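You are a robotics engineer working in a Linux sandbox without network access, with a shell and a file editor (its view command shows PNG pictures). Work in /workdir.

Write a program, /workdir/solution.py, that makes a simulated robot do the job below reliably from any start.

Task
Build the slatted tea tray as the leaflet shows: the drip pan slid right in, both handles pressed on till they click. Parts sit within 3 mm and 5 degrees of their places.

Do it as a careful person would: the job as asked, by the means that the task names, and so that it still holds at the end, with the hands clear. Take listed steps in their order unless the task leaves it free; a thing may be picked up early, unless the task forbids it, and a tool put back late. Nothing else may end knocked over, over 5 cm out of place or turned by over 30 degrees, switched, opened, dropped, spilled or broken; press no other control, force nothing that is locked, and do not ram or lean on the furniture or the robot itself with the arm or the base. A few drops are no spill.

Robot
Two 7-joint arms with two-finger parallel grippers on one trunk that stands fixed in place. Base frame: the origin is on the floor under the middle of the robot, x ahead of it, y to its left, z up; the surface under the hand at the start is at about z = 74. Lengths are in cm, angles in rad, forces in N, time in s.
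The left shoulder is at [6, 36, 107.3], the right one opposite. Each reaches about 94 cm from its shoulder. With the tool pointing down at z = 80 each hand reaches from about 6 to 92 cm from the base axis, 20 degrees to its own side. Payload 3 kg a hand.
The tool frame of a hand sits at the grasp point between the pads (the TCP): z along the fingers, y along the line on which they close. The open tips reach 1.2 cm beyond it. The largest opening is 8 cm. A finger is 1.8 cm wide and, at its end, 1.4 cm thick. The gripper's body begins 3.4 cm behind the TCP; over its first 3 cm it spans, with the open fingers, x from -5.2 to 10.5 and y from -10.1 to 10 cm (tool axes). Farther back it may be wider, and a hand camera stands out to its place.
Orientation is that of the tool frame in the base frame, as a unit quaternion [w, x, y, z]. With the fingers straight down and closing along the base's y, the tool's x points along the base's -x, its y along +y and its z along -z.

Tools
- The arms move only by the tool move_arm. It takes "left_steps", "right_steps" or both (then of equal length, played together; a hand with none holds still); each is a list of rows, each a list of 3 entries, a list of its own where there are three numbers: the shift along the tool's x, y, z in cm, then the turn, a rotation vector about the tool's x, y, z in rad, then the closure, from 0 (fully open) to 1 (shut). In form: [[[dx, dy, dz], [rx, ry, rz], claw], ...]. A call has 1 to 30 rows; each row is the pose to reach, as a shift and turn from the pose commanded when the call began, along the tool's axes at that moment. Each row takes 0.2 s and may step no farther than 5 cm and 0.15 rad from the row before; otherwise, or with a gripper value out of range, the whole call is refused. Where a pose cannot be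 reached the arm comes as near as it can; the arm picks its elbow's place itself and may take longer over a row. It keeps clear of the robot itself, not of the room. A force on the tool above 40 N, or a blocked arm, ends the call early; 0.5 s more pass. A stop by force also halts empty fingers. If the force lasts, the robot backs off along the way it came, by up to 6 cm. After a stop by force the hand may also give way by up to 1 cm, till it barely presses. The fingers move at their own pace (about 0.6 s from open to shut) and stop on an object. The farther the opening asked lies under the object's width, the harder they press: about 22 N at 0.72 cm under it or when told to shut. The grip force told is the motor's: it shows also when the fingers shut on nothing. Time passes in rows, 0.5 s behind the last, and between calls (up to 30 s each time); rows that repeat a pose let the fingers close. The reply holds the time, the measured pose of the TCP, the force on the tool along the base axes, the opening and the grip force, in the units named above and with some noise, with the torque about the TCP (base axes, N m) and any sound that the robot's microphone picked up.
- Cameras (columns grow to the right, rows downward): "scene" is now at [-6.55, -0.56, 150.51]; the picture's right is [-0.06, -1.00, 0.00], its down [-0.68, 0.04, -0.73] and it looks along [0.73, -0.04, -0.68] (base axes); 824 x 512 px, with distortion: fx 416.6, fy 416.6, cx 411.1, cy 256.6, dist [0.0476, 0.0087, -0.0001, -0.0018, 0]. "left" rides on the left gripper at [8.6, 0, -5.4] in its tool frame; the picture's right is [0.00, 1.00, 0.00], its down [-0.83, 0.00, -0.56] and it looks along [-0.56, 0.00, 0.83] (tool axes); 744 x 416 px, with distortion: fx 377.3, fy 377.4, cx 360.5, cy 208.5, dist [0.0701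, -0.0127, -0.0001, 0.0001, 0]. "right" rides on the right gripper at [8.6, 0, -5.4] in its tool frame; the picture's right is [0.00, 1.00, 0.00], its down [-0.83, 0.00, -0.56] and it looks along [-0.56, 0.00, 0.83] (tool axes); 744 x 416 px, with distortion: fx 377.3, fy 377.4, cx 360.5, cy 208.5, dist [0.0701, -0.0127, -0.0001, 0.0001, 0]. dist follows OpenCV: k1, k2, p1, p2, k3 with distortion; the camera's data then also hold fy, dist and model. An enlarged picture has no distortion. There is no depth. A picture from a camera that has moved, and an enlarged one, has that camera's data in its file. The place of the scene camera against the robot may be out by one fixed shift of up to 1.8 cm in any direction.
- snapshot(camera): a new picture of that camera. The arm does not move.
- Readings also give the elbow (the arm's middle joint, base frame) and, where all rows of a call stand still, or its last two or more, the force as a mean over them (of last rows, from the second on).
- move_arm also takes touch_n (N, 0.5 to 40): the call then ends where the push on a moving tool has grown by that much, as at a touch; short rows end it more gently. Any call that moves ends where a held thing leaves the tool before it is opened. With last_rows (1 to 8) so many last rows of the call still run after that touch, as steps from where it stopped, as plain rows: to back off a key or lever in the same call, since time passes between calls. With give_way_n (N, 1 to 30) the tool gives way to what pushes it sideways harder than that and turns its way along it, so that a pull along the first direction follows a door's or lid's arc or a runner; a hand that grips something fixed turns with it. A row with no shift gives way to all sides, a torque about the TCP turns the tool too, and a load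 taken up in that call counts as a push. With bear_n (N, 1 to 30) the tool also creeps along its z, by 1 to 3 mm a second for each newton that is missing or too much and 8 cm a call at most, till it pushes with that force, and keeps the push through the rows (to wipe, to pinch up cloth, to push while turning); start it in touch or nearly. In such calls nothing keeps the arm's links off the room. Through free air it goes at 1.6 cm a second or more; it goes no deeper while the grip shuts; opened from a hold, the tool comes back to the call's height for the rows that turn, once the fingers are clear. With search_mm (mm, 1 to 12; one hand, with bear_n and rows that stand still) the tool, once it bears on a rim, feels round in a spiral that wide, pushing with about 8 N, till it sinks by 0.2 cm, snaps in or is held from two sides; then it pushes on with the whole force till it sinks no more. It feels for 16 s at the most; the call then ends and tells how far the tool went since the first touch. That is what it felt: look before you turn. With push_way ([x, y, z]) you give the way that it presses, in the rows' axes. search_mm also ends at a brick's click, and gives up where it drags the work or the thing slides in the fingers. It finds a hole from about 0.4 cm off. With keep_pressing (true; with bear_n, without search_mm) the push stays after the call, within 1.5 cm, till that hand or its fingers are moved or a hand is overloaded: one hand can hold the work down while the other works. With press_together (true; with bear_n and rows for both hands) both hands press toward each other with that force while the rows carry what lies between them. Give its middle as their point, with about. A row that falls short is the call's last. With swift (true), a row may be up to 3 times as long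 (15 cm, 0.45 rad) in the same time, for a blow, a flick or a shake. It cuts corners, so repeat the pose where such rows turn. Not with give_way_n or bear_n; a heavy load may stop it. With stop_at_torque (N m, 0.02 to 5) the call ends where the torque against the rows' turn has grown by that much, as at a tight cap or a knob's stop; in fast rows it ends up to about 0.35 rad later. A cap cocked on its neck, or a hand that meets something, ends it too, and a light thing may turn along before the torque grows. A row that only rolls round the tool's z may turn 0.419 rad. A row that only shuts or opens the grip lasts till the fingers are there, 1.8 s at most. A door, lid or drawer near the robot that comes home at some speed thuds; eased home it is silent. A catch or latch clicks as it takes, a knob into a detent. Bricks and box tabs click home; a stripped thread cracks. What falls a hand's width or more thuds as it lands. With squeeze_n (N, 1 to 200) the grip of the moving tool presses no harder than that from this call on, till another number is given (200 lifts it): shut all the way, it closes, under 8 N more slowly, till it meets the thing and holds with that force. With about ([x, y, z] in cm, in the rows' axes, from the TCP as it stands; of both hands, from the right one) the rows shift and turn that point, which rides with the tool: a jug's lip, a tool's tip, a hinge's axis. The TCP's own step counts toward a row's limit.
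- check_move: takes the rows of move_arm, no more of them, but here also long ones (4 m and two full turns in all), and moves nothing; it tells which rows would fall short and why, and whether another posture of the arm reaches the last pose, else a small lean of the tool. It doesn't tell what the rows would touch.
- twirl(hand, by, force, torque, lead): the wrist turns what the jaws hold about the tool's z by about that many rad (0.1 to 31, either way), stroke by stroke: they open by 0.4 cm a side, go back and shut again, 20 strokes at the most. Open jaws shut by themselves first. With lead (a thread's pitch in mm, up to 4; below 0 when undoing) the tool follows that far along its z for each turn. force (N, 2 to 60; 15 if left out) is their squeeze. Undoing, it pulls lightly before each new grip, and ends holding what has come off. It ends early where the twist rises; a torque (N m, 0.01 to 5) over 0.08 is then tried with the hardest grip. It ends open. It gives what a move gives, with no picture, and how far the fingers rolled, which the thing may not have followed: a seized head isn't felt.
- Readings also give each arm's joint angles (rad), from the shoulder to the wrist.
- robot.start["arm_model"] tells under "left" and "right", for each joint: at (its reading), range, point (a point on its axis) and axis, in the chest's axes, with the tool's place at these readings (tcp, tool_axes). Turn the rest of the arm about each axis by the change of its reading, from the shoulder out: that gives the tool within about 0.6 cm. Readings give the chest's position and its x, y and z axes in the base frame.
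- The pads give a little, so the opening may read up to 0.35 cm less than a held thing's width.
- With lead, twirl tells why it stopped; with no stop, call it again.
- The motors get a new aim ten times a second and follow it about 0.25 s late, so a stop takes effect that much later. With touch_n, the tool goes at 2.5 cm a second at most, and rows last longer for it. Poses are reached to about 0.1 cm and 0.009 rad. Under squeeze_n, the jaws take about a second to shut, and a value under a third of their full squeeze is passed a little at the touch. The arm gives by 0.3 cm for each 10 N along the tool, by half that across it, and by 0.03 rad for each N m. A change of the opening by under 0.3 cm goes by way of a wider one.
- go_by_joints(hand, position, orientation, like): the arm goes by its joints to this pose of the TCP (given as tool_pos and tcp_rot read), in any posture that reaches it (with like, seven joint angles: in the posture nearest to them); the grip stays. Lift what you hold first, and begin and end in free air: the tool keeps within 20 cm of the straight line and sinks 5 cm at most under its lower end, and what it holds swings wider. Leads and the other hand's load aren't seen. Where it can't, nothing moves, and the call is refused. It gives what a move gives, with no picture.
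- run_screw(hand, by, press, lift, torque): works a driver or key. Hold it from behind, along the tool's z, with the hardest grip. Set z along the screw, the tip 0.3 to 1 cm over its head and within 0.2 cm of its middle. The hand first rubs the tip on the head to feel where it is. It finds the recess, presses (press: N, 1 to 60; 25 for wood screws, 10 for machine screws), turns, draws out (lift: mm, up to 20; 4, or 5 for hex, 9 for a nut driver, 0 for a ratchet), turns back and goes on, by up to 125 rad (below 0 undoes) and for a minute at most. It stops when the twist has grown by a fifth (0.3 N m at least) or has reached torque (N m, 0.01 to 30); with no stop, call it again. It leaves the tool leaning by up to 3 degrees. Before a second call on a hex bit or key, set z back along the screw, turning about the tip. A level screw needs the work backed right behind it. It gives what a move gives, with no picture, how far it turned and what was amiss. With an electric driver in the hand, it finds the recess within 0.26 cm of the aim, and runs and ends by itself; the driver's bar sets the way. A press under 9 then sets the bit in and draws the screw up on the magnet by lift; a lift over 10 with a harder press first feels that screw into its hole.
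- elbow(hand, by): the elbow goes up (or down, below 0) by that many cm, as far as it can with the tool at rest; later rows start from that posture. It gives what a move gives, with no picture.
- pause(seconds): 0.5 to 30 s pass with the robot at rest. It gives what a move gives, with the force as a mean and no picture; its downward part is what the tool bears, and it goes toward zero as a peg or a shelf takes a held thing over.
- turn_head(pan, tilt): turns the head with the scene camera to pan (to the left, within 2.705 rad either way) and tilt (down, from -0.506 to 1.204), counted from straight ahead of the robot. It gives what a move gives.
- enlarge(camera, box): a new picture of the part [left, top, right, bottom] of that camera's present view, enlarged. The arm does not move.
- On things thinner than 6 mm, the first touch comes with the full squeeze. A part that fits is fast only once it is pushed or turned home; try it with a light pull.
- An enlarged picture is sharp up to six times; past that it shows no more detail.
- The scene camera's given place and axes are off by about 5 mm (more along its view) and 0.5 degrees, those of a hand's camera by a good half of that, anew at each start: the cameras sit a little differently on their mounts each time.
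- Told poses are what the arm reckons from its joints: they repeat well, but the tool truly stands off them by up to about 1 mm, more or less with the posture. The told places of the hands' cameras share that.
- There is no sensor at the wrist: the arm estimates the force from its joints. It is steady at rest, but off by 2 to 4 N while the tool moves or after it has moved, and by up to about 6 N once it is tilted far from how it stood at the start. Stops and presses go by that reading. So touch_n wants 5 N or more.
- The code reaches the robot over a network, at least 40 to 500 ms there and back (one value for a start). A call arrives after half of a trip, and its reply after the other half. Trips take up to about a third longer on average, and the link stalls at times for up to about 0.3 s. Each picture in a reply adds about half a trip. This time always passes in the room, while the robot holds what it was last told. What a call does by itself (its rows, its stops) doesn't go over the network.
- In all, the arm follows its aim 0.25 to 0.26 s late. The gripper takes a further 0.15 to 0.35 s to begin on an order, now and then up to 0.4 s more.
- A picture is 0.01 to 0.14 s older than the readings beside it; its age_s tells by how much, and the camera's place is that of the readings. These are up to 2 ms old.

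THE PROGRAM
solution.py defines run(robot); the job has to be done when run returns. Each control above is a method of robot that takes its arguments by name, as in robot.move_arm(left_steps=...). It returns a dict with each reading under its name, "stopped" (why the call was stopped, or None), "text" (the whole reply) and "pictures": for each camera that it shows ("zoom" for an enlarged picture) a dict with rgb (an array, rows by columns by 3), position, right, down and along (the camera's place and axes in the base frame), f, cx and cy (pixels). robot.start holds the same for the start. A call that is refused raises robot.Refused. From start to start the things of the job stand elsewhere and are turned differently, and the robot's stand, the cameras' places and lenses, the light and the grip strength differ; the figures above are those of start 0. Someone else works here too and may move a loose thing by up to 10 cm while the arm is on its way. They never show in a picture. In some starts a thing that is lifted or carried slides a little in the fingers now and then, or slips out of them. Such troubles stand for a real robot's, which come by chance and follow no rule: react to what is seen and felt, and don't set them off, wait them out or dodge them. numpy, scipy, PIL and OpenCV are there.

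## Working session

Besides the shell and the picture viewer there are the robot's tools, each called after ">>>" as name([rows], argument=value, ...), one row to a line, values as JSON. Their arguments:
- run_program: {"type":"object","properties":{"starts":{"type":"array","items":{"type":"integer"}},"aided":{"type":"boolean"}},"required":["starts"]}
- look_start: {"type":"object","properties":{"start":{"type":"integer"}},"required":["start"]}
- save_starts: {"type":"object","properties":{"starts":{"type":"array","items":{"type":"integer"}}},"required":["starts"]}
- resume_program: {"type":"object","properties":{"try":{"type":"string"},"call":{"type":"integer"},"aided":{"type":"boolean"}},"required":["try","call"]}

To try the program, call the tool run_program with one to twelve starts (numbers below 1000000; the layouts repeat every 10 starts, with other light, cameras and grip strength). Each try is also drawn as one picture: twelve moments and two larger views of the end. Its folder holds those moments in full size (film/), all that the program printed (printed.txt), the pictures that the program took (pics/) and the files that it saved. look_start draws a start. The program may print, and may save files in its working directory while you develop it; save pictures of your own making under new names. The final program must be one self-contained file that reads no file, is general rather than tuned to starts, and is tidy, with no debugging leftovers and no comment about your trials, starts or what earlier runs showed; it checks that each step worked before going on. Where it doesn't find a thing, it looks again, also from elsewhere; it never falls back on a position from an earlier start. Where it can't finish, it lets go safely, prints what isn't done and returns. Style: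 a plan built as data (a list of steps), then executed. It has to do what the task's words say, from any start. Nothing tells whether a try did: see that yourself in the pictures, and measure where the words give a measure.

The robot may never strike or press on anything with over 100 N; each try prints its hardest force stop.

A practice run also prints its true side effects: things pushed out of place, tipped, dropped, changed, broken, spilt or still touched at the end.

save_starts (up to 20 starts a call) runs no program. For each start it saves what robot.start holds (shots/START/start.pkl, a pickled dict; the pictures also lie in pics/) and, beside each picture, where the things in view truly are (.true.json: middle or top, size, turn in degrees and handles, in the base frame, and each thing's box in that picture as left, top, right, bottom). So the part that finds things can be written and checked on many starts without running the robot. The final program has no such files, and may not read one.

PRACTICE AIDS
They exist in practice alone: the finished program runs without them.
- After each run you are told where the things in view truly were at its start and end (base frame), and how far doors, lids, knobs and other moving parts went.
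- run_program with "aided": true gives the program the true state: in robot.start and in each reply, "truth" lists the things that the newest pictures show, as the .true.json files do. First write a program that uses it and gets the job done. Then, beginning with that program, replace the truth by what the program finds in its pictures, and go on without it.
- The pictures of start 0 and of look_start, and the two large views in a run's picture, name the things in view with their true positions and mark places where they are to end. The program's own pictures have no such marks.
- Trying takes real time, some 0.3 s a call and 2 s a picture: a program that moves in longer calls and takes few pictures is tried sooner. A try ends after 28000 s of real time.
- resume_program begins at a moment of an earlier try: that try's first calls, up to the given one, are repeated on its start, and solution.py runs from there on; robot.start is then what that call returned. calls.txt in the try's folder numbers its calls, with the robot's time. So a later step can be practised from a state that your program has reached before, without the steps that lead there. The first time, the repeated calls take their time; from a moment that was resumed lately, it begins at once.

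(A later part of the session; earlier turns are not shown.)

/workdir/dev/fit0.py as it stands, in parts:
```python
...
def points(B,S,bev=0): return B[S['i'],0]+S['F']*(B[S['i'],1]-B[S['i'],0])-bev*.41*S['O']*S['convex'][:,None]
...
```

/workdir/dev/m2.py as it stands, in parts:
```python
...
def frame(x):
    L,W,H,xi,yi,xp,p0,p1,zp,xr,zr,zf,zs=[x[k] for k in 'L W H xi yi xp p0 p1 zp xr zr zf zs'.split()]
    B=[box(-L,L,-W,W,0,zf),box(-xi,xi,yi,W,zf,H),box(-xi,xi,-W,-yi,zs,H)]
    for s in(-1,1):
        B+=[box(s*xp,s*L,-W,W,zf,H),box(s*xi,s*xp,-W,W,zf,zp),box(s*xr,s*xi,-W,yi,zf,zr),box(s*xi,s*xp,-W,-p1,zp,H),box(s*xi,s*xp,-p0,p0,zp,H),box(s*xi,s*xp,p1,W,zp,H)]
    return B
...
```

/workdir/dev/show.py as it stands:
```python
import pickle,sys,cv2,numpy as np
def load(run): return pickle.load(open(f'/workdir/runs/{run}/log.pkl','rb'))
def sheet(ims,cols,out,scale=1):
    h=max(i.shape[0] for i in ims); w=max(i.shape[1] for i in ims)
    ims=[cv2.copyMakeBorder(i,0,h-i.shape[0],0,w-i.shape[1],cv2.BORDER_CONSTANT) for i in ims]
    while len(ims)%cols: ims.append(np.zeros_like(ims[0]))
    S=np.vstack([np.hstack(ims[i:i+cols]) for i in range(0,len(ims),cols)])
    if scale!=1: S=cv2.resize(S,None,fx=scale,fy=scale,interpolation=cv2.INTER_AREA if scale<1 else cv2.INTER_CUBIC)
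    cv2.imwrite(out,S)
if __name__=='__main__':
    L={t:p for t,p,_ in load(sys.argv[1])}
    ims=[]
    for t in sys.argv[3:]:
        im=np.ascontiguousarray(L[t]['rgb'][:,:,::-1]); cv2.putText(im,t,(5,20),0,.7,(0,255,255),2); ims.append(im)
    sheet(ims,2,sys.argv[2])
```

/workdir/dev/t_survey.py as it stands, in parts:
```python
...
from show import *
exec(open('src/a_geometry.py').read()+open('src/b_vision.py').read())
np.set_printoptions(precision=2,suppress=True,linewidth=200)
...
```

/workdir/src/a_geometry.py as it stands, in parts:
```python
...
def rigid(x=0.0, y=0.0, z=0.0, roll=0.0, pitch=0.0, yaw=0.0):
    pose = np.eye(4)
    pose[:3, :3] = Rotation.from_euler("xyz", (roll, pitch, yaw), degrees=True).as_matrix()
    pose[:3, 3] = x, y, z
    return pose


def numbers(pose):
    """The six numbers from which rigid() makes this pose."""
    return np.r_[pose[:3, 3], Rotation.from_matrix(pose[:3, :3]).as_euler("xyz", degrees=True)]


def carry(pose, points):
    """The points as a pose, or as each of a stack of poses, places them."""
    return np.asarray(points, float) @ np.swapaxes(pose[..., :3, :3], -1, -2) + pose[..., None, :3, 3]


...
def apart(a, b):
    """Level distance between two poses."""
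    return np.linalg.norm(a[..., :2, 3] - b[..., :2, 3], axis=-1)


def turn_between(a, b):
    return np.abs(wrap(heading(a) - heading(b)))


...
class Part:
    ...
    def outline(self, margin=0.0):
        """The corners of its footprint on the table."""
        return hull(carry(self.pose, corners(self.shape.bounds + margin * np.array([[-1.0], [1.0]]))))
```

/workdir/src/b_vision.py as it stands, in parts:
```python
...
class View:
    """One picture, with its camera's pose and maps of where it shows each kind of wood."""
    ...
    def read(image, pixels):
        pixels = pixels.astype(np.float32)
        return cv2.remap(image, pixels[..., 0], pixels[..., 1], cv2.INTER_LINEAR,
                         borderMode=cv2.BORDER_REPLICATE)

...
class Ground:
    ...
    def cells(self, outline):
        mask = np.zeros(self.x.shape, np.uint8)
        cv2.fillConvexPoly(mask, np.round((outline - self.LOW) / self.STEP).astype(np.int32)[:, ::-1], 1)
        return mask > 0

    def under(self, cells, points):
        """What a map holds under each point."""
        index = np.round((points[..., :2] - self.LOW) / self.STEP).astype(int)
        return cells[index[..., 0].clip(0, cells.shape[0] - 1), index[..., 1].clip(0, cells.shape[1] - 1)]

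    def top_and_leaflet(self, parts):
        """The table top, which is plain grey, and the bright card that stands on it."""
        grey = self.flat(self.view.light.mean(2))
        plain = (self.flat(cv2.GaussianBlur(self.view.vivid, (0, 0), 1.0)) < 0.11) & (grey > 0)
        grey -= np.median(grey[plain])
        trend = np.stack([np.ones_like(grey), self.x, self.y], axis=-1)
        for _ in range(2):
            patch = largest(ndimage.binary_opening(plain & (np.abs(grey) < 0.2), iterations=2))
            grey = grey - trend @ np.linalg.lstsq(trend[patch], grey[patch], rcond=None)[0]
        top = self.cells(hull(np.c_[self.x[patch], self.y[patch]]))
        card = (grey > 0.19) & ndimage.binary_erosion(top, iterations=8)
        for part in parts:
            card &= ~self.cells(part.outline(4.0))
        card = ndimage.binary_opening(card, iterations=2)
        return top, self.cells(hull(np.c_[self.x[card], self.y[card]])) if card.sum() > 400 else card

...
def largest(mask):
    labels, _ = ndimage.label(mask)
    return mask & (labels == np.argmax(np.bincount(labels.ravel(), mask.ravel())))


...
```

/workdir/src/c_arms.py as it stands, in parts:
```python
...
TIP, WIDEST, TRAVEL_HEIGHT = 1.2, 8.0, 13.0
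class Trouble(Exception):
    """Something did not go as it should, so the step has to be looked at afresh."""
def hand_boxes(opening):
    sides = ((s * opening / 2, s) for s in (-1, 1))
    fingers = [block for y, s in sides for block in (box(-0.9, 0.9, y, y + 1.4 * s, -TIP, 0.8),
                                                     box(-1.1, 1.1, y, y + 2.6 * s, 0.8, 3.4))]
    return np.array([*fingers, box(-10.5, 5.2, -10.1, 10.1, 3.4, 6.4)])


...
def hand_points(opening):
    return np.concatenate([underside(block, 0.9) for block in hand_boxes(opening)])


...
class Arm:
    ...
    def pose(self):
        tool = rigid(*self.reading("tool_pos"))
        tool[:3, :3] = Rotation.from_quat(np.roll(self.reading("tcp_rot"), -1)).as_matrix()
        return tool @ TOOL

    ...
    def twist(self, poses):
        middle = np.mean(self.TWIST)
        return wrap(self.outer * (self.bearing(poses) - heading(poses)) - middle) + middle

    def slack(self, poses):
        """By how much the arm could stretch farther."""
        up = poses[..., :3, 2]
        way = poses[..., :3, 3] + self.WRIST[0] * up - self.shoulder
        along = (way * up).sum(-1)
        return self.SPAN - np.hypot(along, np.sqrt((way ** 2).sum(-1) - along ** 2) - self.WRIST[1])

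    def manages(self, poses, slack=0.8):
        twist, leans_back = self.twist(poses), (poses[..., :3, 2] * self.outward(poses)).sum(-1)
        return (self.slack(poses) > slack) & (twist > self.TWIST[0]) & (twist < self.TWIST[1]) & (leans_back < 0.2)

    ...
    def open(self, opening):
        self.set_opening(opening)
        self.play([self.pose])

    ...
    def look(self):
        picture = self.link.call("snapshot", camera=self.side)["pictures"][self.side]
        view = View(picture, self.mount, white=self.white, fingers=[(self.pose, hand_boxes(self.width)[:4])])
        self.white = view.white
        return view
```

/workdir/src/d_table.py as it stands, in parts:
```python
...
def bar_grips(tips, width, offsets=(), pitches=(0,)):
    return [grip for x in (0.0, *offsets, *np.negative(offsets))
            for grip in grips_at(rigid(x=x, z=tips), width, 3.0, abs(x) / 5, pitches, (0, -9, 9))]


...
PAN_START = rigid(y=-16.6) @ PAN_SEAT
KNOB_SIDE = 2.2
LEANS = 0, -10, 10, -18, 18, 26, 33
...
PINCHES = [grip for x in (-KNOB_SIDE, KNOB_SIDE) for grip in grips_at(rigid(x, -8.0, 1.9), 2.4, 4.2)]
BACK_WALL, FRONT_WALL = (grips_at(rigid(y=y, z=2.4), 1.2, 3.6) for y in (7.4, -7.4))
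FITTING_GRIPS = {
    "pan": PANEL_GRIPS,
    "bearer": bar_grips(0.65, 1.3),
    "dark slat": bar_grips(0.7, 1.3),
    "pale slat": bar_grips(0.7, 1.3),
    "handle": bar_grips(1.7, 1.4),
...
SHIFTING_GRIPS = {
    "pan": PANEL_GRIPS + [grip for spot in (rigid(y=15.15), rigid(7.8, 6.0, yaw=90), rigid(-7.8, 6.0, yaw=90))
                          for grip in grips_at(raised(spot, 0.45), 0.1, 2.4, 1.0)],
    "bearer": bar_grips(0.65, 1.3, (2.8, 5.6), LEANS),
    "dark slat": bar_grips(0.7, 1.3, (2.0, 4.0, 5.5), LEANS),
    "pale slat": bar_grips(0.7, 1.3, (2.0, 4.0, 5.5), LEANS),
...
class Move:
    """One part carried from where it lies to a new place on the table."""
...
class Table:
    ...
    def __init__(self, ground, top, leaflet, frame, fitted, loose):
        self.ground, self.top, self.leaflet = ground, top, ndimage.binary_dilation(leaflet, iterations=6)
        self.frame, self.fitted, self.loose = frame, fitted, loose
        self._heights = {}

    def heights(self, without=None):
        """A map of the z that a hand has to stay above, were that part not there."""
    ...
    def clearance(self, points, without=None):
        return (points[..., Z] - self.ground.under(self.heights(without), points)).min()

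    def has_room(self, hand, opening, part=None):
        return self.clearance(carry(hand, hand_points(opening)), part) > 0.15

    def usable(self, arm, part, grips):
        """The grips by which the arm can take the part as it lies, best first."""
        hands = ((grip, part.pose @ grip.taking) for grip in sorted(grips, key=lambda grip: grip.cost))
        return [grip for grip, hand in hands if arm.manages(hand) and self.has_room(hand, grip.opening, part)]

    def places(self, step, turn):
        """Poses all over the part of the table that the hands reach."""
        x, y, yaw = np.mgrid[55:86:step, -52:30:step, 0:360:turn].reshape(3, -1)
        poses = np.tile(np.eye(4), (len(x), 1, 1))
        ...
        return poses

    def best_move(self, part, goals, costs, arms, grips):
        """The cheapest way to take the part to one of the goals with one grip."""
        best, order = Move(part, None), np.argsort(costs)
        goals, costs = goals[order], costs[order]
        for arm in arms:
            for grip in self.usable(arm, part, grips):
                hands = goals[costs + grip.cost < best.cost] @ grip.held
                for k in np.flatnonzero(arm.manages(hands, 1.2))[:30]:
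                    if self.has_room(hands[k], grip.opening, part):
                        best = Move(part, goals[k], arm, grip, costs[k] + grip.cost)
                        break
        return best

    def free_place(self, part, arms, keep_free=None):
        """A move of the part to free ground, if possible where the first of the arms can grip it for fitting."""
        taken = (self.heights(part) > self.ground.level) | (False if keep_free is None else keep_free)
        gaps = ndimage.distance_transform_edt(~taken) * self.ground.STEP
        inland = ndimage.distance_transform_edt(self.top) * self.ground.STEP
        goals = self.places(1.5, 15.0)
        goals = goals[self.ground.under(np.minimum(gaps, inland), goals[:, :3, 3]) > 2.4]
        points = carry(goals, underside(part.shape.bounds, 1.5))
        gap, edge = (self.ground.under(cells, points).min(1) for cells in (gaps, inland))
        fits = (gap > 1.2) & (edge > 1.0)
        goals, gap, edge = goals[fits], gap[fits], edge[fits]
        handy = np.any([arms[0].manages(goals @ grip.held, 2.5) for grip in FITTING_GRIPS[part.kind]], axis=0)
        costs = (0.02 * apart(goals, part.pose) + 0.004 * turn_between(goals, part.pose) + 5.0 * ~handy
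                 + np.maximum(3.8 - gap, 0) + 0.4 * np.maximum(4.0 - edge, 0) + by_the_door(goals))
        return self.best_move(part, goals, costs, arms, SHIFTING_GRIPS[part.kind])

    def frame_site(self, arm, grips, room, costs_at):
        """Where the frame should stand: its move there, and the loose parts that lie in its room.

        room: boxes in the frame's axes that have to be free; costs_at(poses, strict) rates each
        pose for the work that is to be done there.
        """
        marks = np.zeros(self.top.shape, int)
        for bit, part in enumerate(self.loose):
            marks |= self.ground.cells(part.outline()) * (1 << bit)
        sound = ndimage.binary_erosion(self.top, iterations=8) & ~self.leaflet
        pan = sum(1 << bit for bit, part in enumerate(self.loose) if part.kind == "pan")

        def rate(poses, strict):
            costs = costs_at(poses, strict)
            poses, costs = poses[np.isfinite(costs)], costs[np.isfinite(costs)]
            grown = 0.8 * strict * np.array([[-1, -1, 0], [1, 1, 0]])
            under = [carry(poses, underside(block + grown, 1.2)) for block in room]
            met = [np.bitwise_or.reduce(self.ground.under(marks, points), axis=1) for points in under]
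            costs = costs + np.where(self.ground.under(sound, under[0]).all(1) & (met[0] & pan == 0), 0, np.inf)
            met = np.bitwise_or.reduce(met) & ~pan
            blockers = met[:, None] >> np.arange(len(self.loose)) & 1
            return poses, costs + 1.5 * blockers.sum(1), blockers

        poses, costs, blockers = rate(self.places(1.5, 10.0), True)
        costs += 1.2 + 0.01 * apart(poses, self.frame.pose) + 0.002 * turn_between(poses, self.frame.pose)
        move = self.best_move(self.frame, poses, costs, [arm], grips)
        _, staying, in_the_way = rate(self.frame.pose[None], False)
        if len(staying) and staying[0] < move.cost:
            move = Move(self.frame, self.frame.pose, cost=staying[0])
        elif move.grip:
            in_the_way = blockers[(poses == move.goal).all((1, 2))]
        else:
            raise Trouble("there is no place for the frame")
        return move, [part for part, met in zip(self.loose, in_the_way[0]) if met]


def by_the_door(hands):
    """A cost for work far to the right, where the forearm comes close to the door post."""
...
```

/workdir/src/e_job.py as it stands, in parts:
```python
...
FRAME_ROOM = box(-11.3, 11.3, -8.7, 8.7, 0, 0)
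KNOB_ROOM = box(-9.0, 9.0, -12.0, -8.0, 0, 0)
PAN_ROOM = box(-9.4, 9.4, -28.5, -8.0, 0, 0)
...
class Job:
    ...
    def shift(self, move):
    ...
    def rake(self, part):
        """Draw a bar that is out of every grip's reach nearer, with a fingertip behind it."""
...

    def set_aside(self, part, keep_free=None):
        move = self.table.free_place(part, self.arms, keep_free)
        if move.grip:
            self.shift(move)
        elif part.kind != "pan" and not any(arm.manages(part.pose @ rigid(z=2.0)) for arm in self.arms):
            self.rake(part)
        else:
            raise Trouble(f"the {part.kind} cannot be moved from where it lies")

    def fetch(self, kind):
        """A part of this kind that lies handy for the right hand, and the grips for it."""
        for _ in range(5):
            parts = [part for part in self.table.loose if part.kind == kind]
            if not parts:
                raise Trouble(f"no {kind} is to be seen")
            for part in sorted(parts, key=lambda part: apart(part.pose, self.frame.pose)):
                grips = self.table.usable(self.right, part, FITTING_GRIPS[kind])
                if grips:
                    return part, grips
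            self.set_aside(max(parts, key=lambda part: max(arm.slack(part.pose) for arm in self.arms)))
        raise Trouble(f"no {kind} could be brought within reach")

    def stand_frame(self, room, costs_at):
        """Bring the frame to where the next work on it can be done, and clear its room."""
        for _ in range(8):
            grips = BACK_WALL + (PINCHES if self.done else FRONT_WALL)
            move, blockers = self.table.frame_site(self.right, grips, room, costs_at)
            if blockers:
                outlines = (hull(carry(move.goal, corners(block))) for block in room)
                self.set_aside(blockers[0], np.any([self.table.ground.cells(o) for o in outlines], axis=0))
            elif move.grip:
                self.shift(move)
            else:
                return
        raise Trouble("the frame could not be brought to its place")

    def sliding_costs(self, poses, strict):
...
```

```bash
cd /workdir; python3 - <<'E'
p='src/d_table.py'; s=open(p).read()
s=s.replace("rigid(y=y, z=2.4), 1.2, 3.6)","rigid(y=y, z=3.25), 1.2, 3.2)")
s=s.replace("width, 3.0, abs(x) / 5","width, 2.6, abs(x) / 5")
s=s.replace('''        return (points[..., Z] - self.ground.under(self.heights(without), points)).min()

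    def has_room(self, hand, opening, part=None):
        return self.clearance(carry(hand, hand_points(opening)), part) > 0.15
''','''        return (points[..., Z] - self.ground.under(self.heights(without), points)).min(-1)

    def has_room(self, hands, opening, part=None):
        return self.clearance(carry(hands, hand_points(opening)), part) > 0.15
''')
s=s.replace('''                for k in np.flatnonzero(arm.manages(hands, 1.2))[:30]:
                    if self.has_room(hands[k], grip.opening, part):
                        best = Move(part, goals[k], arm, grip, costs[k] + grip.cost)
                        break
''','''                managed = np.flatnonzero(arm.manages(hands, 1.2))[:300]
                for k in managed[self.has_room(hands[managed], grip.opening, part)][:1]:
                    best = Move(part, goals[k], arm, grip, costs[k] + grip.cost)
''')
s=s.replace('''        goals = goals[self.ground.under(np.minimum(gaps, inland), goals[:, :3, 3]) > 2.4]
''','''        goals = goals[(self.ground.under(np.minimum(gaps, inland), goals[:, :3, 3]) > 2.4)
                      & ((apart(goals, part.pose) > 2.0) | (turn_between(goals, part.pose) > 20.0))]
''')
s=s.replace('''        handy = np.any([arms[0].manages(goals @ grip.held, 2.5) for grip in FITTING_GRIPS[part.kind]], axis=0)
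        costs = (0.02 * apart(goals, part.pose) + 0.004 * turn_between(goals, part.pose) + 5.0 * ~handy
                 + np.maximum(3.8 - gap, 0) + 0.4 * np.maximum(4.0 - edge, 0) + by_the_door(goals))
''','''        handy = np.zeros(len(goals), bool)
        for grip in (grip for grip in FITTING_GRIPS[part.kind] if not grip.cost):
            managed = arms[0].manages(goals @ grip.held, 2.2) & ~handy
            handy[managed] = self.has_room(goals[managed] @ grip.held, grip.opening + 1.0, part)
        costs = (0.02 * apart(goals, part.pose) + 0.004 * turn_between(goals, part.pose) + by_the_door(goals)
                 + 0.6 * np.maximum(3.8 - gap, 0) + 0.3 * np.maximum(4.0 - edge, 0)
                 + ~handy * (5.0 + 0.2 * np.maximum(5.0 - arms[0].slack(goals), 0)))
''')
s=s.replace('''    def frame_site(self, arm, grips, room, costs_at):''','''    def frame_site(self, arms, grips, room, costs_at):''').replace("poses, costs, [arm], grips)","poses, costs, arms[:1], grips)")
s=s.replace('''        pan = sum(1 << bit for bit, part in enumerate(self.loose) if part.kind == "pan")
''','''        pan = sum(1 << bit for bit, part in enumerate(self.loose) if part.kind == "pan")
        tolls = [1.5 if any(self.usable(arm, part, SHIFTING_GRIPS[part.kind]) for arm in arms) else 20.0
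                 for part in self.loose]
''').replace("costs + 1.5 * blockers.sum(1)","costs + blockers @ tolls")
open(p,'w').write(s)
p='src/c_arms.py'; s=open(p).read()
s=s.replace('''    sides = ((s * opening / 2, s) for s in (-1, 1))
    fingers = [block for y, s in sides for block in (box(-0.9, 0.9, y, y + 1.4 * s, -TIP, 0.8),
                                                     box(-1.1, 1.1, y, y + 2.6 * s, 0.8, 3.4))]
''','''    """The two fingers, which thicken toward their roots, and last the gripper's body."""
    fingers = [box(-0.95, 0.95, s * opening / 2, s * (opening / 2 + thick), low, high)
               for s in (-1, 1) for thick, low, high in ((1.4, -TIP, 0.8), (1.8, 0.8, 2.0), (2.6, 2.0, 3.4))]
''').replace("hand_boxes(self.width)[:4]","hand_boxes(self.width)[:-1]")
open(p,'w').write(s)
p='src/e_job.py'; s=open(p).read()
s=s.replace("KNOB_ROOM = box(-9.0, 9.0, -12.0, -8.0, 0, 0)","FINGER_ROOM = box(-13.6, 13.6, -13.0, 11.0, 0, 0)").replace("KNOB_ROOM","FINGER_ROOM")
s=s.replace("self.table.frame_site(self.right,","self.table.frame_site(self.arms,")
s=s.replace('''    def set_aside(self, part, keep_free=None):
        move = self.table.free_place(part, self.arms, keep_free)
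        if move.grip:
            self.shift(move)
        elif part.kind != "pan" and not any(arm.manages(part.pose @ rigid(z=2.0)) for arm in self.arms):
            self.rake(part)
        else:
            raise Trouble(f"the {part.kind} cannot be moved from where it lies")
''','''    def set_aside(self, parts, keep_free=None):
        """Take whichever of the parts is easiest to move to free ground."""
        move = min((self.table.free_place(part, self.arms, keep_free) for part in parts), key=lambda move: move.cost)
        far = [part for part in parts if part.kind != "pan" and max(arm.slack(part.pose) for arm in self.arms) < 0]
        if move.grip:
            self.shift(move)
        elif far:
            self.rake(far[0])
        else:
            raise Trouble(f"the {parts[0].kind} cannot be moved from where it lies")
''')
s=s.replace("self.set_aside(max(parts, key=lambda part: max(arm.slack(part.pose) for arm in self.arms)))","self.set_aside(parts)").replace("self.set_aside(blockers[0],","self.set_aside(blockers,")
open(p,'w').write(s)
E
python3 dev/t_plan.py
```

```text
Traceback (most recent call last):
  File "/workdir/dev/t_plan.py", line 26, in <module>
    else: j.stand_frame([FRAME_ROOM,KNOB_ROOM],j.laying_costs)
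                                    ^^^^^^^^^
NameError: name 'KNOB_ROOM' is not defined
```

```bash
cd /workdir; sed -i 's/KNOB_ROOM/FINGER_ROOM/' dev/t_plan.py; python3 dev/t_plan.py
```

```text
0 35 leaf 95.75 R:pan[87,-43,93]>[82,-37,165]g[0,15,0,0]c1.4 R:bearer[78,-28,168]>[67,-31,90]g[0,0,-9,0]c1.2 R:frame[82,-10,-89]>[82,-10,0]c1.4 P R:bearer[67,-31,90]>[82,-42,15]c1.2 R:frame[82,-10,0]>[74,-24,100]c1.6 Br Br L:darks[83,19,169]>[70,0,165]c0.5 D L:darks[83,14,-173]>[70,0,165]g[2,0,0,0]c0.9 D L:darks[82,6,5]>[74,0,0]g[-4,0,0,0]c1.0 D P Pr L:pales[70,22,-98]>[64,16,-105]c0.2 P Hr H
1 28 leaf 95.75 R:frame[80,-7,-102]>[80,-7,-10]c1.4 P R:frame[80,-7,-10]>[76,-24,110]c1.6 Br Br L:darks[83,13,-11]>[74,0,15]g[-2,0,0,0]c0.9 D L:darks[84,8,-6]>[74,0,15]g[0,0,0,18]c1.3 D L:darks[93,20,-16]>[74,0,15]g[-4,0,0,18]c2.4 D P L:pales[69,20,-3]>[66,12,0]c0.2 P L:pales[77,26,156]>[66,12,150]c0.4 P Hr H
2 31 leaf 96.0 R:pan[81,-31,-171]>[82,-32,180]g[0,15,0,0]c1.1 R:frame[81,-9,-111]>[80,-7,-10]c1.4 P R:frame[80,-7,-10]>[79,-28,-80]c1.9 Br Br L:darks[84,14,0]>[74,-2,60]g[-2,0,0,0]c1.0 D L:darks[85,10,4]>[76,-2,45]g[0,0,0,18]c1.4 D RAKE RAKE L:darks[84,25,-72]>[74,-6,-75]g[-2,0,0,0]c1.1 D P P L:pales[66,30,-75]>[61,18,-75]c0.2 P H H
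3 1 leaf 97.0 TROUBLEthereisnoplacefortheframe
4 31 leaf 96.0 R:frame[80,-10,78]>[80,-18,0]c2.1 P R:frame[80,-18,0]>[79,-36,70]c2.8 Br Br L:darks[82,12,11]>[74,-1,15]g[-2,0,0,0]c0.7 D L:darks[83,6,-4]>[76,-2,0]g[0,0,0,-10]c0.7 D L:darks[90,24,161]>[76,-2,165]g[4,0,0,-10]c1.9 D P L:pales[68,20,4]>[66,12,0]c0.2 P L:pales[71,25,-15]>[66,12,-15]c0.3 P H H
5 31 leaf 97.25 R:pan[84,-38,-162]>[80,-38,180]g[8,6,0,0]c1.2 R:bearer[77,-30,3]>[56,16,90]g[0,0,9,0]c3.0 R:frame[80,-16,-177]>[78,-14,-10]c1.8 P R:frame[78,-14,-10]>[76,-22,80]c1.5 Br B L:darks[81,14,-25]>[66,-4,-15]c1.7 D L:darks[93,22,-21]>[56,12,-90]g[-4,0,0,-18]c3.8 D RAKE L:darks[81,0,48]>[56,12,90]g[-4,0,9,0]c3.2 D P P L:pales[76,26,-9]>[66,12,-15]c0.4 P H H
6 29 leaf 95.25 R:frame[80,-12,-89]>[80,-13,-10]c1.4 P R:frame[80,-13,-10]>[78,-32,70]c2.2 Br Br L:darks[81,11,29]>[74,-1,60]c0.4 D L:darks[81,30,-68]>[73,-4,-75]c0.7 D L:darks[87,20,177]>[76,-2,150]g[4,0,0,0]c1.4 D P P L:pales[70,21,-141]>[64,16,-135]c0.2 P H H
7 33 leaf 96.0 R:frame[82,-19,-93]>[82,-18,0]c2.1 P R:bearer[67,-29,-97]>[82,-40,-150]g[0,0,0,-10]c1.4 R:frame[82,-18,0]>[76,-25,-60]c1.4 B R:bearer[82,-40,-150]>[60,-37,-90]g[6,0,0,-18]c2.7 B L:darks[80,13,70]>[61,14,60]c1.0 D L:darks[86,3,-8]>[62,14,45]g[-2,0,0,-18]c2.7 D RAKE R:darks[82,-2,14]>[60,-37,90]g[2,0,0,18]c2.4 D P L:pales[71,15,-113]>[66,12,-165]c0.3 P P Hr H
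8 30 leaf 95.75 R:handle[66,-15,150]>[61,-12,150]c0.4 R:frame[80,-14,-92]>[80,-13,-10]c1.4 P R:frame[80,-13,-10]>[76,-30,90]c1.8 Br Br R:darks[82,0,3]>[78,-7,0]g[0,0,0,18]c1.1 D L:darks[77,18,133]>[74,-1,60]c0.7 D L:darks[87,8,-22]>[78,-7,-15]g[-1,0,0,26]c1.7 D P P L:pales[70,20,92]>[64,16,90]c0.2 P H H
9 29 leaf 96.25 R:frame[80,-11,99]>[80,-18,0]c2.2 P R:frame[80,-18,0]>[79,-28,80]c1.8 Br B Dr L:darks[80,23,-107]>[74,-2,-105]c0.5 D L:darks[82,11,1]>[76,-2,-45]g[-2,0,0,0]c0.9 D P Pr L:pales[68,21,-4]>[66,12,0]c0.2 P H H
```

```bash
cd /workdir; cat >> dev/t_plan.py <<'E'
if len(sys.argv)>1:
    t=j.table;print(numbers(j.frame.pose),[(p.kind,numbers(p.pose)[[0,1,5]]) for p in j.loose if p.kind in('pan','handle','bearer')])
    for g in FRONT_WALL+BACK_WALL: h=j.frame.pose@g.taking;print(j.right.slack(h),j.right.twist(h),t.clearance(carry(h,hand_points(g.opening)),j.frame))
    print(np.isfinite(j.sliding_costs(t.places(1.5,10.),True)).sum())
E
python3 dev/t_plan.py 3
```

```text
3 1 leaf 97.0 TROUBLEthereisnoplacefortheframe
[ 81. -14.  74.   0.   0. -81.] [('pan', array([ 76.5, -40.3, -93. ])), ('bearer', array([ 60.6, -24.2, 116. ])), ('bearer', array([ 68.9, -24. ,  91. ])), ('handle', array([64.8, -6.4, -3. ])), ('handle', array([ 60.5, -12.4,   7. ]))]
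9.33967046484819 -98.11382583452036 3.25
9.33967046484819 81.88617416547964 3.25
-5.23631720466156 -96.71395229924406 3.25
-5.23631720466156 83.28604770075594 3.25
8109
```

```bash
cd /workdir; python3 dev/t_survey.py >/dev/null
```

```text
(no output)
```

View /workdir/pics/a.png

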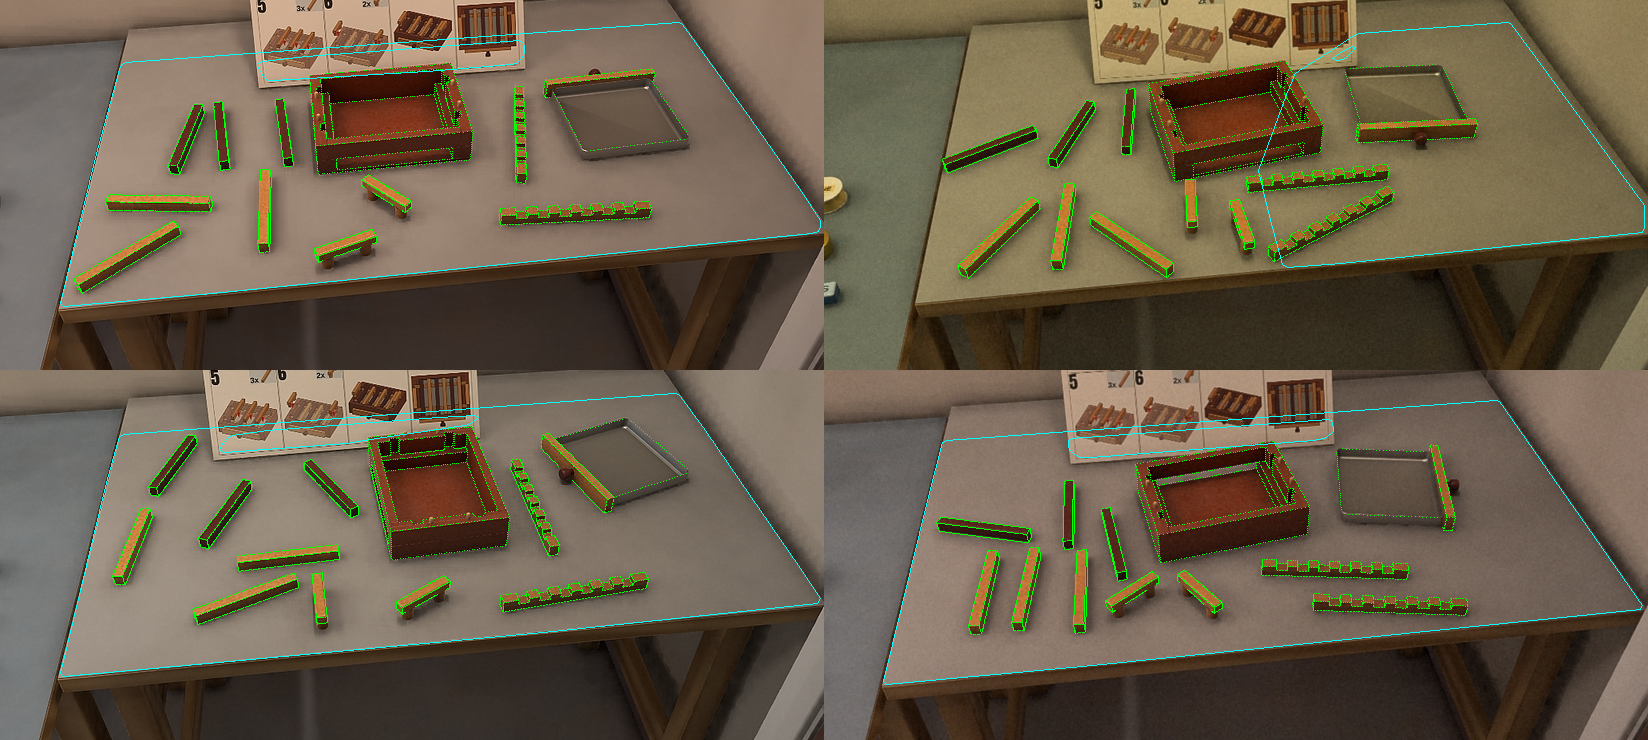

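```bash
cd /workdir; python3 - <<'E'
p='src/b_vision.py'; s=open(p).read()
s=s.replace('''        for _ in range(2):
            patch = largest(ndimage.binary_opening(plain & (np.abs(grey) < 0.2), iterations=2))
''','''        covered = np.any([self.cells(part.outline(4.0)) for part in parts if "slat" not in part.kind], axis=0)
        for _ in range(2):
            patch = ndimage.binary_opening(plain & (np.abs(grey) < 0.2), iterations=2)
            patch &= largest(patch | covered)
''')
s=s.replace('''        card = (grey > 0.19) & ndimage.binary_erosion(top, iterations=8)
        for part in parts:
            card &= ~self.cells(part.outline(4.0))
        card = ndimage.binary_opening(card, iterations=2)
''','''        card = ndimage.binary_opening((grey > 0.19) & ndimage.binary_erosion(top, iterations=8) & ~covered, iterations=2)
''')
open(p,'w').write(s)
p='src/d_table.py'; s=open(p).read()
s=s.replace("ndimage.binary_dilation(leaflet, iterations=6)","ndimage.binary_dilation(leaflet, iterations=9)")
# staying put needs no search
old=s[s.index("        poses, costs, blockers = rate(self.places"):s.index("        return move, [part for part, met")]
new='''        _, staying, blockers = rate(self.frame.pose[None], False)
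        move = Move(self.frame, self.frame.pose, cost=min(staying, default=np.inf))
        if move.cost > FRAME_TOLL:
            poses, costs, in_the_way = rate(self.places(1.5, 10.0), True)
            costs += FRAME_TOLL + 0.01 * apart(poses, self.frame.pose) + 0.002 * turn_between(poses, self.frame.pose)
            other = self.best_move(self.frame, poses, costs, arms[:1], grips)
            if other.cost < move.cost:
                move, blockers = other, in_the_way[(poses == other.goal).all((1, 2))]
        if not np.isfinite(move.cost):
            raise Trouble("there is no place for the frame")
'''
s=s.replace(old,new).replace("zip(self.loose, in_the_way[0])","zip(self.loose, blockers[0])").replace("KNOB_SIDE = 2.2","KNOB_SIDE, FRAME_TOLL = 2.2, 1.2")
open(p,'w').write(s)
E
python3 dev/t_plan.py 3 2>&1 | head -1
cat > dev/tail.py <<'E'


# ======== dev recorder (not part of the final program)
import pickle as _pk, time as _tm, traceback as _tb
_LOG=open('log.txt','w'); _REC=[]; _N=[0]
np.set_printoptions(precision=2,suppress=True,linewidth=250)
_print=print
def _say(*a): _LOG.write(' '.join(str(b) for b in a)+'\n'); _LOG.flush()
def print(*a): _say('##',_N[0],*a); _REC.append(('print',_N[0],a))
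class _Rob:
    def __init__(s,r): s.r=r; s.start=r.start; s.Refused=r.Refused
    def __getattr__(s,name):
        def f(**k):
            _N[0]+=1
            try: rep=getattr(s.r,name)(**k)
            except s.Refused as e: _say(_N[0],name,'REFUSED',e); raise
            _REC.append(('call',_N[0],name,k,{a:({c:{x:y for x,y in p.items() if x!='rgb'} for c,p in b.items()} if a=='pictures' else b) for a,b in rep.items()}))
            h='left' if 'left_steps' in k or k.get('hand')=='left' else 'right'
            if name in('snapshot','enlarge'): _say(_N[0],name,k['camera'])
            else:
                T=rigid(*rep[h+'_tool_pos']);T[:3,:3]=Rotation.from_quat(np.roll(rep[h+'_tcp_rot'],-1)).as_matrix()
                extra=[l for l in rep['text'].split('\n') if l and not l.startswith(('left_','right_','time_s','chest','head','truth'))]
                _say(_N[0],h[0],name[:4],len(k.get(h+'_steps',[])),{a:b for a,b in k.items() if not a.endswith('steps') and a not in('hand','position','orientation','like')} or '',numbers(T@TOOL),'w',rep[h+'_gripper_width'],'F',rep[h+'_force'],'t',rep['time_s'],rep['stopped'] or '',*[e[:200] for e in extra if e!=rep['stopped']])
            return rep
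        return f
_View=View.__init__
def _vi(s,*a,**k): _View(s,*a,**k); s.n=_N[0]
View.__init__=_vi
_lk=likeness
def likeness(view,shape,pose,blockers=()):
    r=_lk(view,shape,pose,blockers); kind=[k for k,v in SHAPES.items() if v is shape][0]
    _REC.append(('fit',view.n,kind,pose.copy(),view.pose.copy(),list(blockers),list(view.fingers),view.white,(r.edges,r.outline,r.ends,r.count)))
    if view.fingers: _say('   fit',view.n,kind,numbers(pose),np.array([r.edges,r.outline,r.ends]),r.count)
    return r
_gb=Job.get_bearings
def _gb2(s): _gb(s); _say('   bearings level %.2f'%s.level,'mount',numbers(s.right.mount),'shift',s.scene_shift,'frame',numbers(s.frame.pose))
Job.get_bearings=_gb2
_sv=Job.survey
def _sv2(s):
    _sv(s); _say('   survey frame',numbers(s.frame.pose)[[0,1,5]],*[p.kind[:6]+str(numbers(p.pose)[[0,1,5]].round().astype(int).tolist()).replace(' ','') for p in s.table.loose])
    _REC.append(('state',_N[0],dict(level=s.level,shift=s.scene_shift,mount=s.right.mount,frame=s.frame.pose,done=len(s.done),whites=[a.white for a in s.arms])))
Job.survey=_sv2
_run=run
def run(robot):
    try: _run(_Rob(robot))
    except BaseException as e:
        _say(_tb.format_exc()); _print('EXC',repr(e)[:300],'at call',_N[0])
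    finally:
        _pk.dump(_REC,open('rec.pkl','wb'))
        for r in _REC:
            if r[0]=='print' and not str(r[2][0]).startswith('moving'): _print(r[1],*r[2])
E
cat > dev/build.sh <<'E'
#!/bin/bash
cd /workdir; cat src/*.py > solution.py; [ "$1" = final ] || cat dev/tail.py $1 >> solution.py; python3 -m py_compile solution.py && wc -l solution.py
E
chmod +x dev/build.sh; dev/build.sh
```

```text
3 11 leaf 96.25 R:frame[81,-14,-81]>[82,-12,0]c1.4 P R:bearer[69,-24,91]>[60,-38,105]g[0,0,0,-10]c1.4 R:frame[82,-12,0]>[78,-22,-60]c1.7 Br B L:darks[80,20,-63]>[73,-1,-45]c1.1 D L:darks[82,9,157]>[73,-1,150]g[2,0,0,0]c1.2 D L:darks[84,1,-5]>[73,0,15]g[-4,0,0,-10]c1.6 D P P P H R:handle[65,-6,-3]>[62,-7,0]g[0,0,0,-18]c1.0 H
1326 solution.py
```

>>> run_program(starts=[1,0], aided=true)

```text
start 1: the program ran to its end; ended at 58 s after 30 calls; force stops 0; side effects: tt frame is still touched; picture: runs/007_start1/film.png
truly, at the start (base frame, cm): tea tray frame middle [80.4, -7.0, 77.1], turned -102.0 degrees; drip pan middle [81.4, -36.2, 75.3], turned -100.0 degrees; notched bearer middle [58.9, -23.8, 74.9], turned 88.0 degrees; notched bearer middle [64.2, -35.6, 74.9], turned 100.0 degrees; dark slat middle [84.1, 7.9, 74.8], turned -96.0 degrees; pale slat middle [64.8, 8.9, 74.8], turned -87.0 degrees; dark slat middle [83.3, 12.7, 74.8], turned -101.0 degrees; pale slat middle [69.0, 20.1, 74.8], turned -93.0 degrees; dark slat middle [92.9, 20.5, 74.8], turned -106.0 degrees; pale slat middle [77.0, 26.2, 74.8], turned 66.0 degrees; tray handle middle [61.3, 2.3, 75.5], turned -70.0 degrees; tray handle middle [63.0, -7.6, 75.5], turned -23.0 degrees; needle case middle [58.0, 45.5, 72.9], turned -85.0 degrees; wax tin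 middle [66.0, 46.5, 73.0], turned -90.0 degrees
truly, at the end (base frame, cm): tea tray frame middle [80.3, -7.0, 77.1], turned -102.0 degrees; drip pan middle [81.4, -36.2, 75.3], turned -100.0 degrees; notched bearer middle [58.9, -23.8, 74.9], turned 88.0 degrees; notched bearer middle [64.2, -35.6, 74.9], turned 100.0 degrees; dark slat middle [84.1, 7.9, 74.8], turned -96.0 degrees; pale slat middle [64.8, 8.9, 74.8], turned -87.0 degrees; dark slat middle [83.3, 12.7, 74.8], turned -101.0 degrees; pale slat middle [69.0, 20.1, 74.8], turned -93.0 degrees; dark slat middle [92.9, 20.5, 74.8], turned -106.0 degrees; pale slat middle [77.0, 26.2, 74.8], turned 66.0 degrees; tray handle middle [61.3, 2.3, 75.5], turned -70.0 degrees; tray handle middle [63.0, -7.6, 75.5], turned -23.0 degrees; tray leaflet middle [104.1, -10.3, 87.3], turned -90.0 degrees
EXC ValueError('The truth value of an array with more than one element is ambiguous. Use a.any() or a.all()') at call 30

start 0: the program ran to its end; ended at 68 s after 30 calls; force stops 0; side effects: tt pan is still touched; picture: runs/007_start0/film.png
truly, at the start (base frame, cm): tea tray frame middle [81.6, -9.5, 77.1], turned -89.0 degrees; drip pan middle [80.8, -42.9, 75.3], turned 93.0 degrees; notched bearer middle [61.2, -31.4, 74.9], turned -93.0 degrees; notched bearer middle [77.8, -28.1, 74.9], turned 168.0 degrees; dark slat middle [82.3, 5.6, 74.8], turned -85.0 degrees; pale slat middle [67.1, 8.2, 74.8], turned 90.0 degrees; dark slat middle [82.8, 14.5, 74.8], turned 97.0 degrees; pale slat middle [69.9, 21.9, 74.8], turned 172.0 degrees; dark slat middle [82.7, 19.4, 74.8], turned 79.0 degrees; pale slat middle [61.2, 24.6, 74.8], turned 37.0 degrees; tray handle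 middle [58.1, -1.9, 75.5], turned 17.0 degrees; tray handle middle [66.4, -7.7, 75.5], turned -48.0 degrees; needle case middle [58.0, 45.5, 72.9], turned -85.0 degrees; wax tin middle [66.0, 46.5, 73.0], turned -90.0 degrees; reel middle [75.0, 47.0, 73.2], turned -90.0 degrees; kit box inner wall middle [66.0, 56.9, 72.1], turned to -0.0 degrees (shut 90.0, open 0.0)
truly, at the end (base frame, cm): tea tray frame middle [81.6, -9.5, 77.1], turned -89.0 degrees; drip pan middle [80.7, -42.8, 75.3], turned 93.0 degrees; notched bearer middle [61.2, -31.4, 74.9], turned -93.0 degrees; notched bearer middle [77.8, -28.1, 74.9], turned 168.0 degrees; dark slat middle [82.3, 5.6, 74.8], turned -85.0 degrees; pale slat middle [67.1, 8.2, 74.8], turned 90.0 degrees; dark slat middle [82.8, 14.5, 74.8], turned 97.0 degrees; pale slat middle [69.9, 21.9, 74.8], turned 172.0 degrees; dark slat middle [82.7, 19.4, 74.8], turned 79.0 degrees; pale slat middle [61.2, 24.6, 74.8], turned 37.0 degrees; tray handle middle [58.1, -1.9, 75.5], turned 17.0 degrees; tray handle middle [66.4, -7.7, 75.5], turned -48.0 degrees; tray leaflet middle [103.1, -11.7, 87.3], turned -90.0 degrees
truly, parts that move: kit box inner wall turns from 90 (shut) to 0 (open) degrees: -0 at the start, -0 to -0 on the way, -0 at the end
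EXC Trouble('the fingers shut to 0.28 cm on what should be 0.1 cm wide') at call 30
30 drip pan: the fingers shut to 0.28 cm on what should be 0.1 cm wide
```

```bash
cd /workdir; cut -c1-260 runs/007_start1/log.txt; echo; grep -v "^[0-9]* [rl] \(move\|go_b\)" runs/007_start0/log.txt | cut -c1-230 | head -30; wc -l src/*
```

```text
1 r go_b 0  [ 49.97 -37.02 122.08   0.    -0.34   0.  ] w 8.0 F [-0.2, -0.8, 0.9] t 1.4 
2 l go_b 0  [ 49.97  36.97 122.02  -0.23  -0.23   0.  ] w 8.0 F [0.6, 0.0, -1.2] t 2.9 
3 r turn 0 {'pan': -0.13, 'tilt': 0.72} [ 49.99 -37.01 122.02   0.    -0.11   0.  ] w 8.0 F [-0.3, -1.4, 1.3] t 4.0 
4 snapshot scene
5 enlarge scene
6 r go_b 0  [ 64.97 -25.02  95.97  -0.11   0.34  -0.  ] w 8.0 F [0.9, -1.0, 1.4] t 8.1 
7 r move 5  [ 73.37 -10.27  96.59  -0.15  -0.2   20.73] w 8.0 F [0.5, -1.0, -0.2] t 9.8  right joints allow a turn about the tool's z of: [2.443, -3.84]
8 snapshot right
   fit 8 frame [  80.44   -6.95   74.      0.      0.   -102.67] [0.9  0.88 0.75] 1024
   fit 8 frame [80.45 -6.95 74.    0.    0.   77.32] [0.84 0.62 0.75] 965
9 r move 11  [ 76.53  -2.89  92.38   0.3    0.17 -58.57] w 8.0 F [0.0, -1.0, 0.1] t 13.6  right joints allow a turn about the tool's z of: [0.873, -5.236]
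10 snapshot right
11 r move 22  [ 80.26 -12.59  92.36   0.18   0.15 101.45] w 8.0 F [0.8, -0.5, 1.4] t 18.9  right joints allow a turn about the tool's z of: [3.84, -2.269]
12 snapshot right
13 r move 11  [  78.96   -9.36   92.4    -0.12   -0.11 -178.74] w 8.0 F [0.5, -1.1, 1.4] t 22.0  right joints allow a turn about the tool's z of: [5.061, -0.873]
14 snapshot right
15 r move 22  [75.71 -6.36 92.29 -0.37 -0.17 17.49] w 8.0 F [0.7, -0.9, 0.9] t 27.3  right joints allow a turn about the tool's z of: [2.269, -3.84]
16 r move 4  [ 75.17  -5.82  92.32   0.16  -0.44 -12.17] w 8.0 F [1.1, -0.7, 0.5] t 28.8  right joints allow a turn about the tool's z of: [1.745, -4.363]
17 snapshot right
18 r move 15  [ 71.81 -11.2   82.04   0.14   0.18  77.34] w 0.0 F [0.7, -0.8, 2.6] t 32.7  right joints allow a turn about the tool's z of: [3.491, -2.967]
19 r move 18 {'touch_n': 6.0} [ 71.88 -11.18  80.61   0.14   0.18  77.34] w 0.0 F [1.2, -0.6, 1.2] t 36.0 stopped in row 13 (right hand): the force on the tool changed by as much as was asked; the commanded pose now lies on the row's line, as far along as the 
20 r move 1  [ 71.87 -11.2   83.26   0.14   0.18  77.34] w 0.0 F [0.2, -0.7, 0.3] t 36.8  right joints allow a turn about the tool's z of: [3.491, -2.967]
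   fit 8 frame [  80.54   -6.89   74.21    0.      0.   -102.31] [0.93 0.87 0.67] 1022
   fit 10 frame [  80.54   -6.89   74.21    0.      0.   -102.31] [0.94 0.94 0.88] 1000
   fit 12 frame [  80.54   -6.89   74.21    0.      0.   -102.31] [0.96 0.64 0.1 ] 834
   fit 14 frame [  80.54   -6.89   74.21    0.      0.   -102.31] [0.8  0.97 0.91] 739
   fit 17 frame [  80.54   -6.89   74.21    0.      0.   -102.31] [0.93 0.91 0.85] 1050
   bearings level 74.21 mount [ 0.13  0.3  -0.28  0.06 -0.14 -0.39] shift [-0.24  0.49  0.01] frame [  80.54   -6.89   74.21    0.      0.   -102.31]
21 r move 12  [ 65.06 -25.08  96.     0.46  -0.34  -0.  ] w 0.0 F [0.5, -0.5, 0.2] t 40.6  right joints allow a turn about the tool's z of: [2.443, -3.84]
22 r go_b 0  [ 49.99 -37.08 122.    -0.11  -0.11   0.11] w 0.0 F [0.2, -0.6, 0.2] t 42.7 
23 snapshot scene
24 enlarge scene
   survey frame [  80.58   -6.89 -102.44] pale s[77,26,156] pan[75,-35,-100] dark s[93,21,164] pale s[65,9,3] bearer[59,-24,88] bearer[64,-36,99] dark s[83,13,169] pale s[69,20,-3] dark s[84,8,174] handle[63,-8,67] handle[61,2,21]
## 24 moving the frame with the right hand
25 r go_b 0  [ 65.   -24.95  96.02   0.     0.23   0.  ] w 0.0 F [-0.2, -0.7, 1.5] t 49.9 
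26 r move 12  [73.4  -5.39 86.12 -0.14 -0.18 77.5 ] w 3.2 F [0.6, -1.7, 1.1] t 53.0  right joints allow a turn about the tool's z of: [3.316, -2.967]
27 snapshot right
   fit 27 frame [  80.52   -6.82   74.21    0.      0.   -102.3 ] [0.92 0.58 0.46] 418
28 r move 2  [73.37 -5.25 81.34 -0.11  0.23 77.66] w 3.2 F [-0.1, 0.1, 1.5] t 54.6  right joints allow a turn about the tool's z of: [3.316, -2.967]
29 r move 5 {'touch_n': 10.0} [73.18 -5.13 78.64  0.03 -0.32 77.82] w 3.2 F [0.2, -1.6, 0.5] t 56.4  right joints allow a turn about the tool's z of: [3.316, -2.967]
30 r move 1  [73.19 -5.15 78.66  0.03 -0.32 77.66] w 1.19 F [0.4, -1.2, 0.3] t 57.6  right joints allow a turn about the tool's z of: [3.316, -2.967]
Traceback (most recent call last):
  File "solution.py", line 1320, in run
    try: _run(_Rob(robot))
         ~~~~^^^^^^^^^^^^^
  File "solution.py", line 1272, in run
    if not job.carry_out(step):
           ~~~~~~~~~~~~~^^^^^^
  File "solution.py", line 1247, in carry_out
    step.method(self, step)
    ~~~~~~~~~~~^^^^^^^^^^^^
  File "solution.py", line 1161, in slide_in
    self.stand_frame([FRAME_ROOM, PAN_ROOM], self.sliding_costs)
    ~~~~~~~~~~~~~~~~^^^^^^^^^^^^^^^^^^^^^^^^^^^^^^^^^^^^^^^^^^^^
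  File "solution.py", line 1107, in stand_frame
    self.shift(move)
    ~~~~~~~~~~^^^^^^
  File "solution.py", line 1053, in shift
    self.convey(arm, part, grip, move.goal)
    ~~~~~~~~~~~^^^^^^^^^^^^^^^^^^^^^^^^^^^^
  File "solution.py", line 1042, in convey
    lift = max(1.2 - self.table.clearance(carry(way, points), part), (goal @ grip.held - start)[Z, 3])
ValueError: The truth value of an array with more than one element is ambiguous. Use a.any() or a.all()


3 r turn 0 {'pan': -0.13, 'tilt': 0.72} [ 50.01 -36.99 121.98   0.     0.     0.  ] w 8.01 F [-0.4, -0.3, -0.4] t 5.1 
4 snapshot scene
5 enlarge scene
8 snapshot right
   fit 8 frame [ 81.9   -9.37  74.     0.     0.   -88.89] [0.94 0.93 0.82] 1054
   fit 8 frame [81.9  -9.37 74.    0.    0.   91.11] [0.88 0.65 0.82] 999
10 snapshot right
12 snapshot right
14 snapshot right
17 snapshot right
   fit 8 frame [ 81.67  -9.43  74.14   0.     0.   -88.9 ] [0.89 0.93 0.82] 1054
   fit 10 frame [ 81.67  -9.43  74.14   0.     0.   -88.9 ] [0.98 0.97 0.82] 946
   fit 12 frame [ 81.67  -9.43  74.14   0.     0.   -88.9 ] [0.96 0.7  0.28] 867
   fit 14 frame [ 81.67  -9.43  74.14   0.     0.   -88.9 ] [0.85 0.99 0.97] 740
   fit 17 frame [ 81.67  -9.43  74.14   0.     0.   -88.9 ] [0.93 0.91 0.82] 1056
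   bearings level 74.14 mount [ 0.07 -0.04 -0.23  0.14 -0.08 -0.01] shift [ 0.21  0.7  -2.21] frame [ 81.67  -9.43  74.14   0.     0.   -88.9 ]
23 snapshot scene
24 enlarge scene
   survey frame [ 81.65  -9.42 -89.  ] pale s[61,25,127] dark s[83,14,6] pale s[70,22,81] bearer[61,-31,86] pale s[67,8,-1] bearer[78,-28,168] pan[87,-43,92] dark s[82,6,4] dark s[83,19,169] handle[66,-8,42] handle[58,-2,107]
## 24 moving the pan with the right hand
27 snapshot right
   fit 27 pan [ 87.09 -42.71  74.14   0.     0.    92.9 ] [0.95 0.92 0.89] 100
## 30 drip pan: the fingers shut to 0.28 cm on what should be 0.1 cm wide
Traceback (most recent call last):
  File "solution.py", line 1320, in run
    try: _run(_Rob(robot))
         ~~~~^^^^^^^^^^^^^
  File "solution.py", line 1272, in run
    if not job.carry_out(step):
           ~~~~~~~~~~~~~^^^^^^
```

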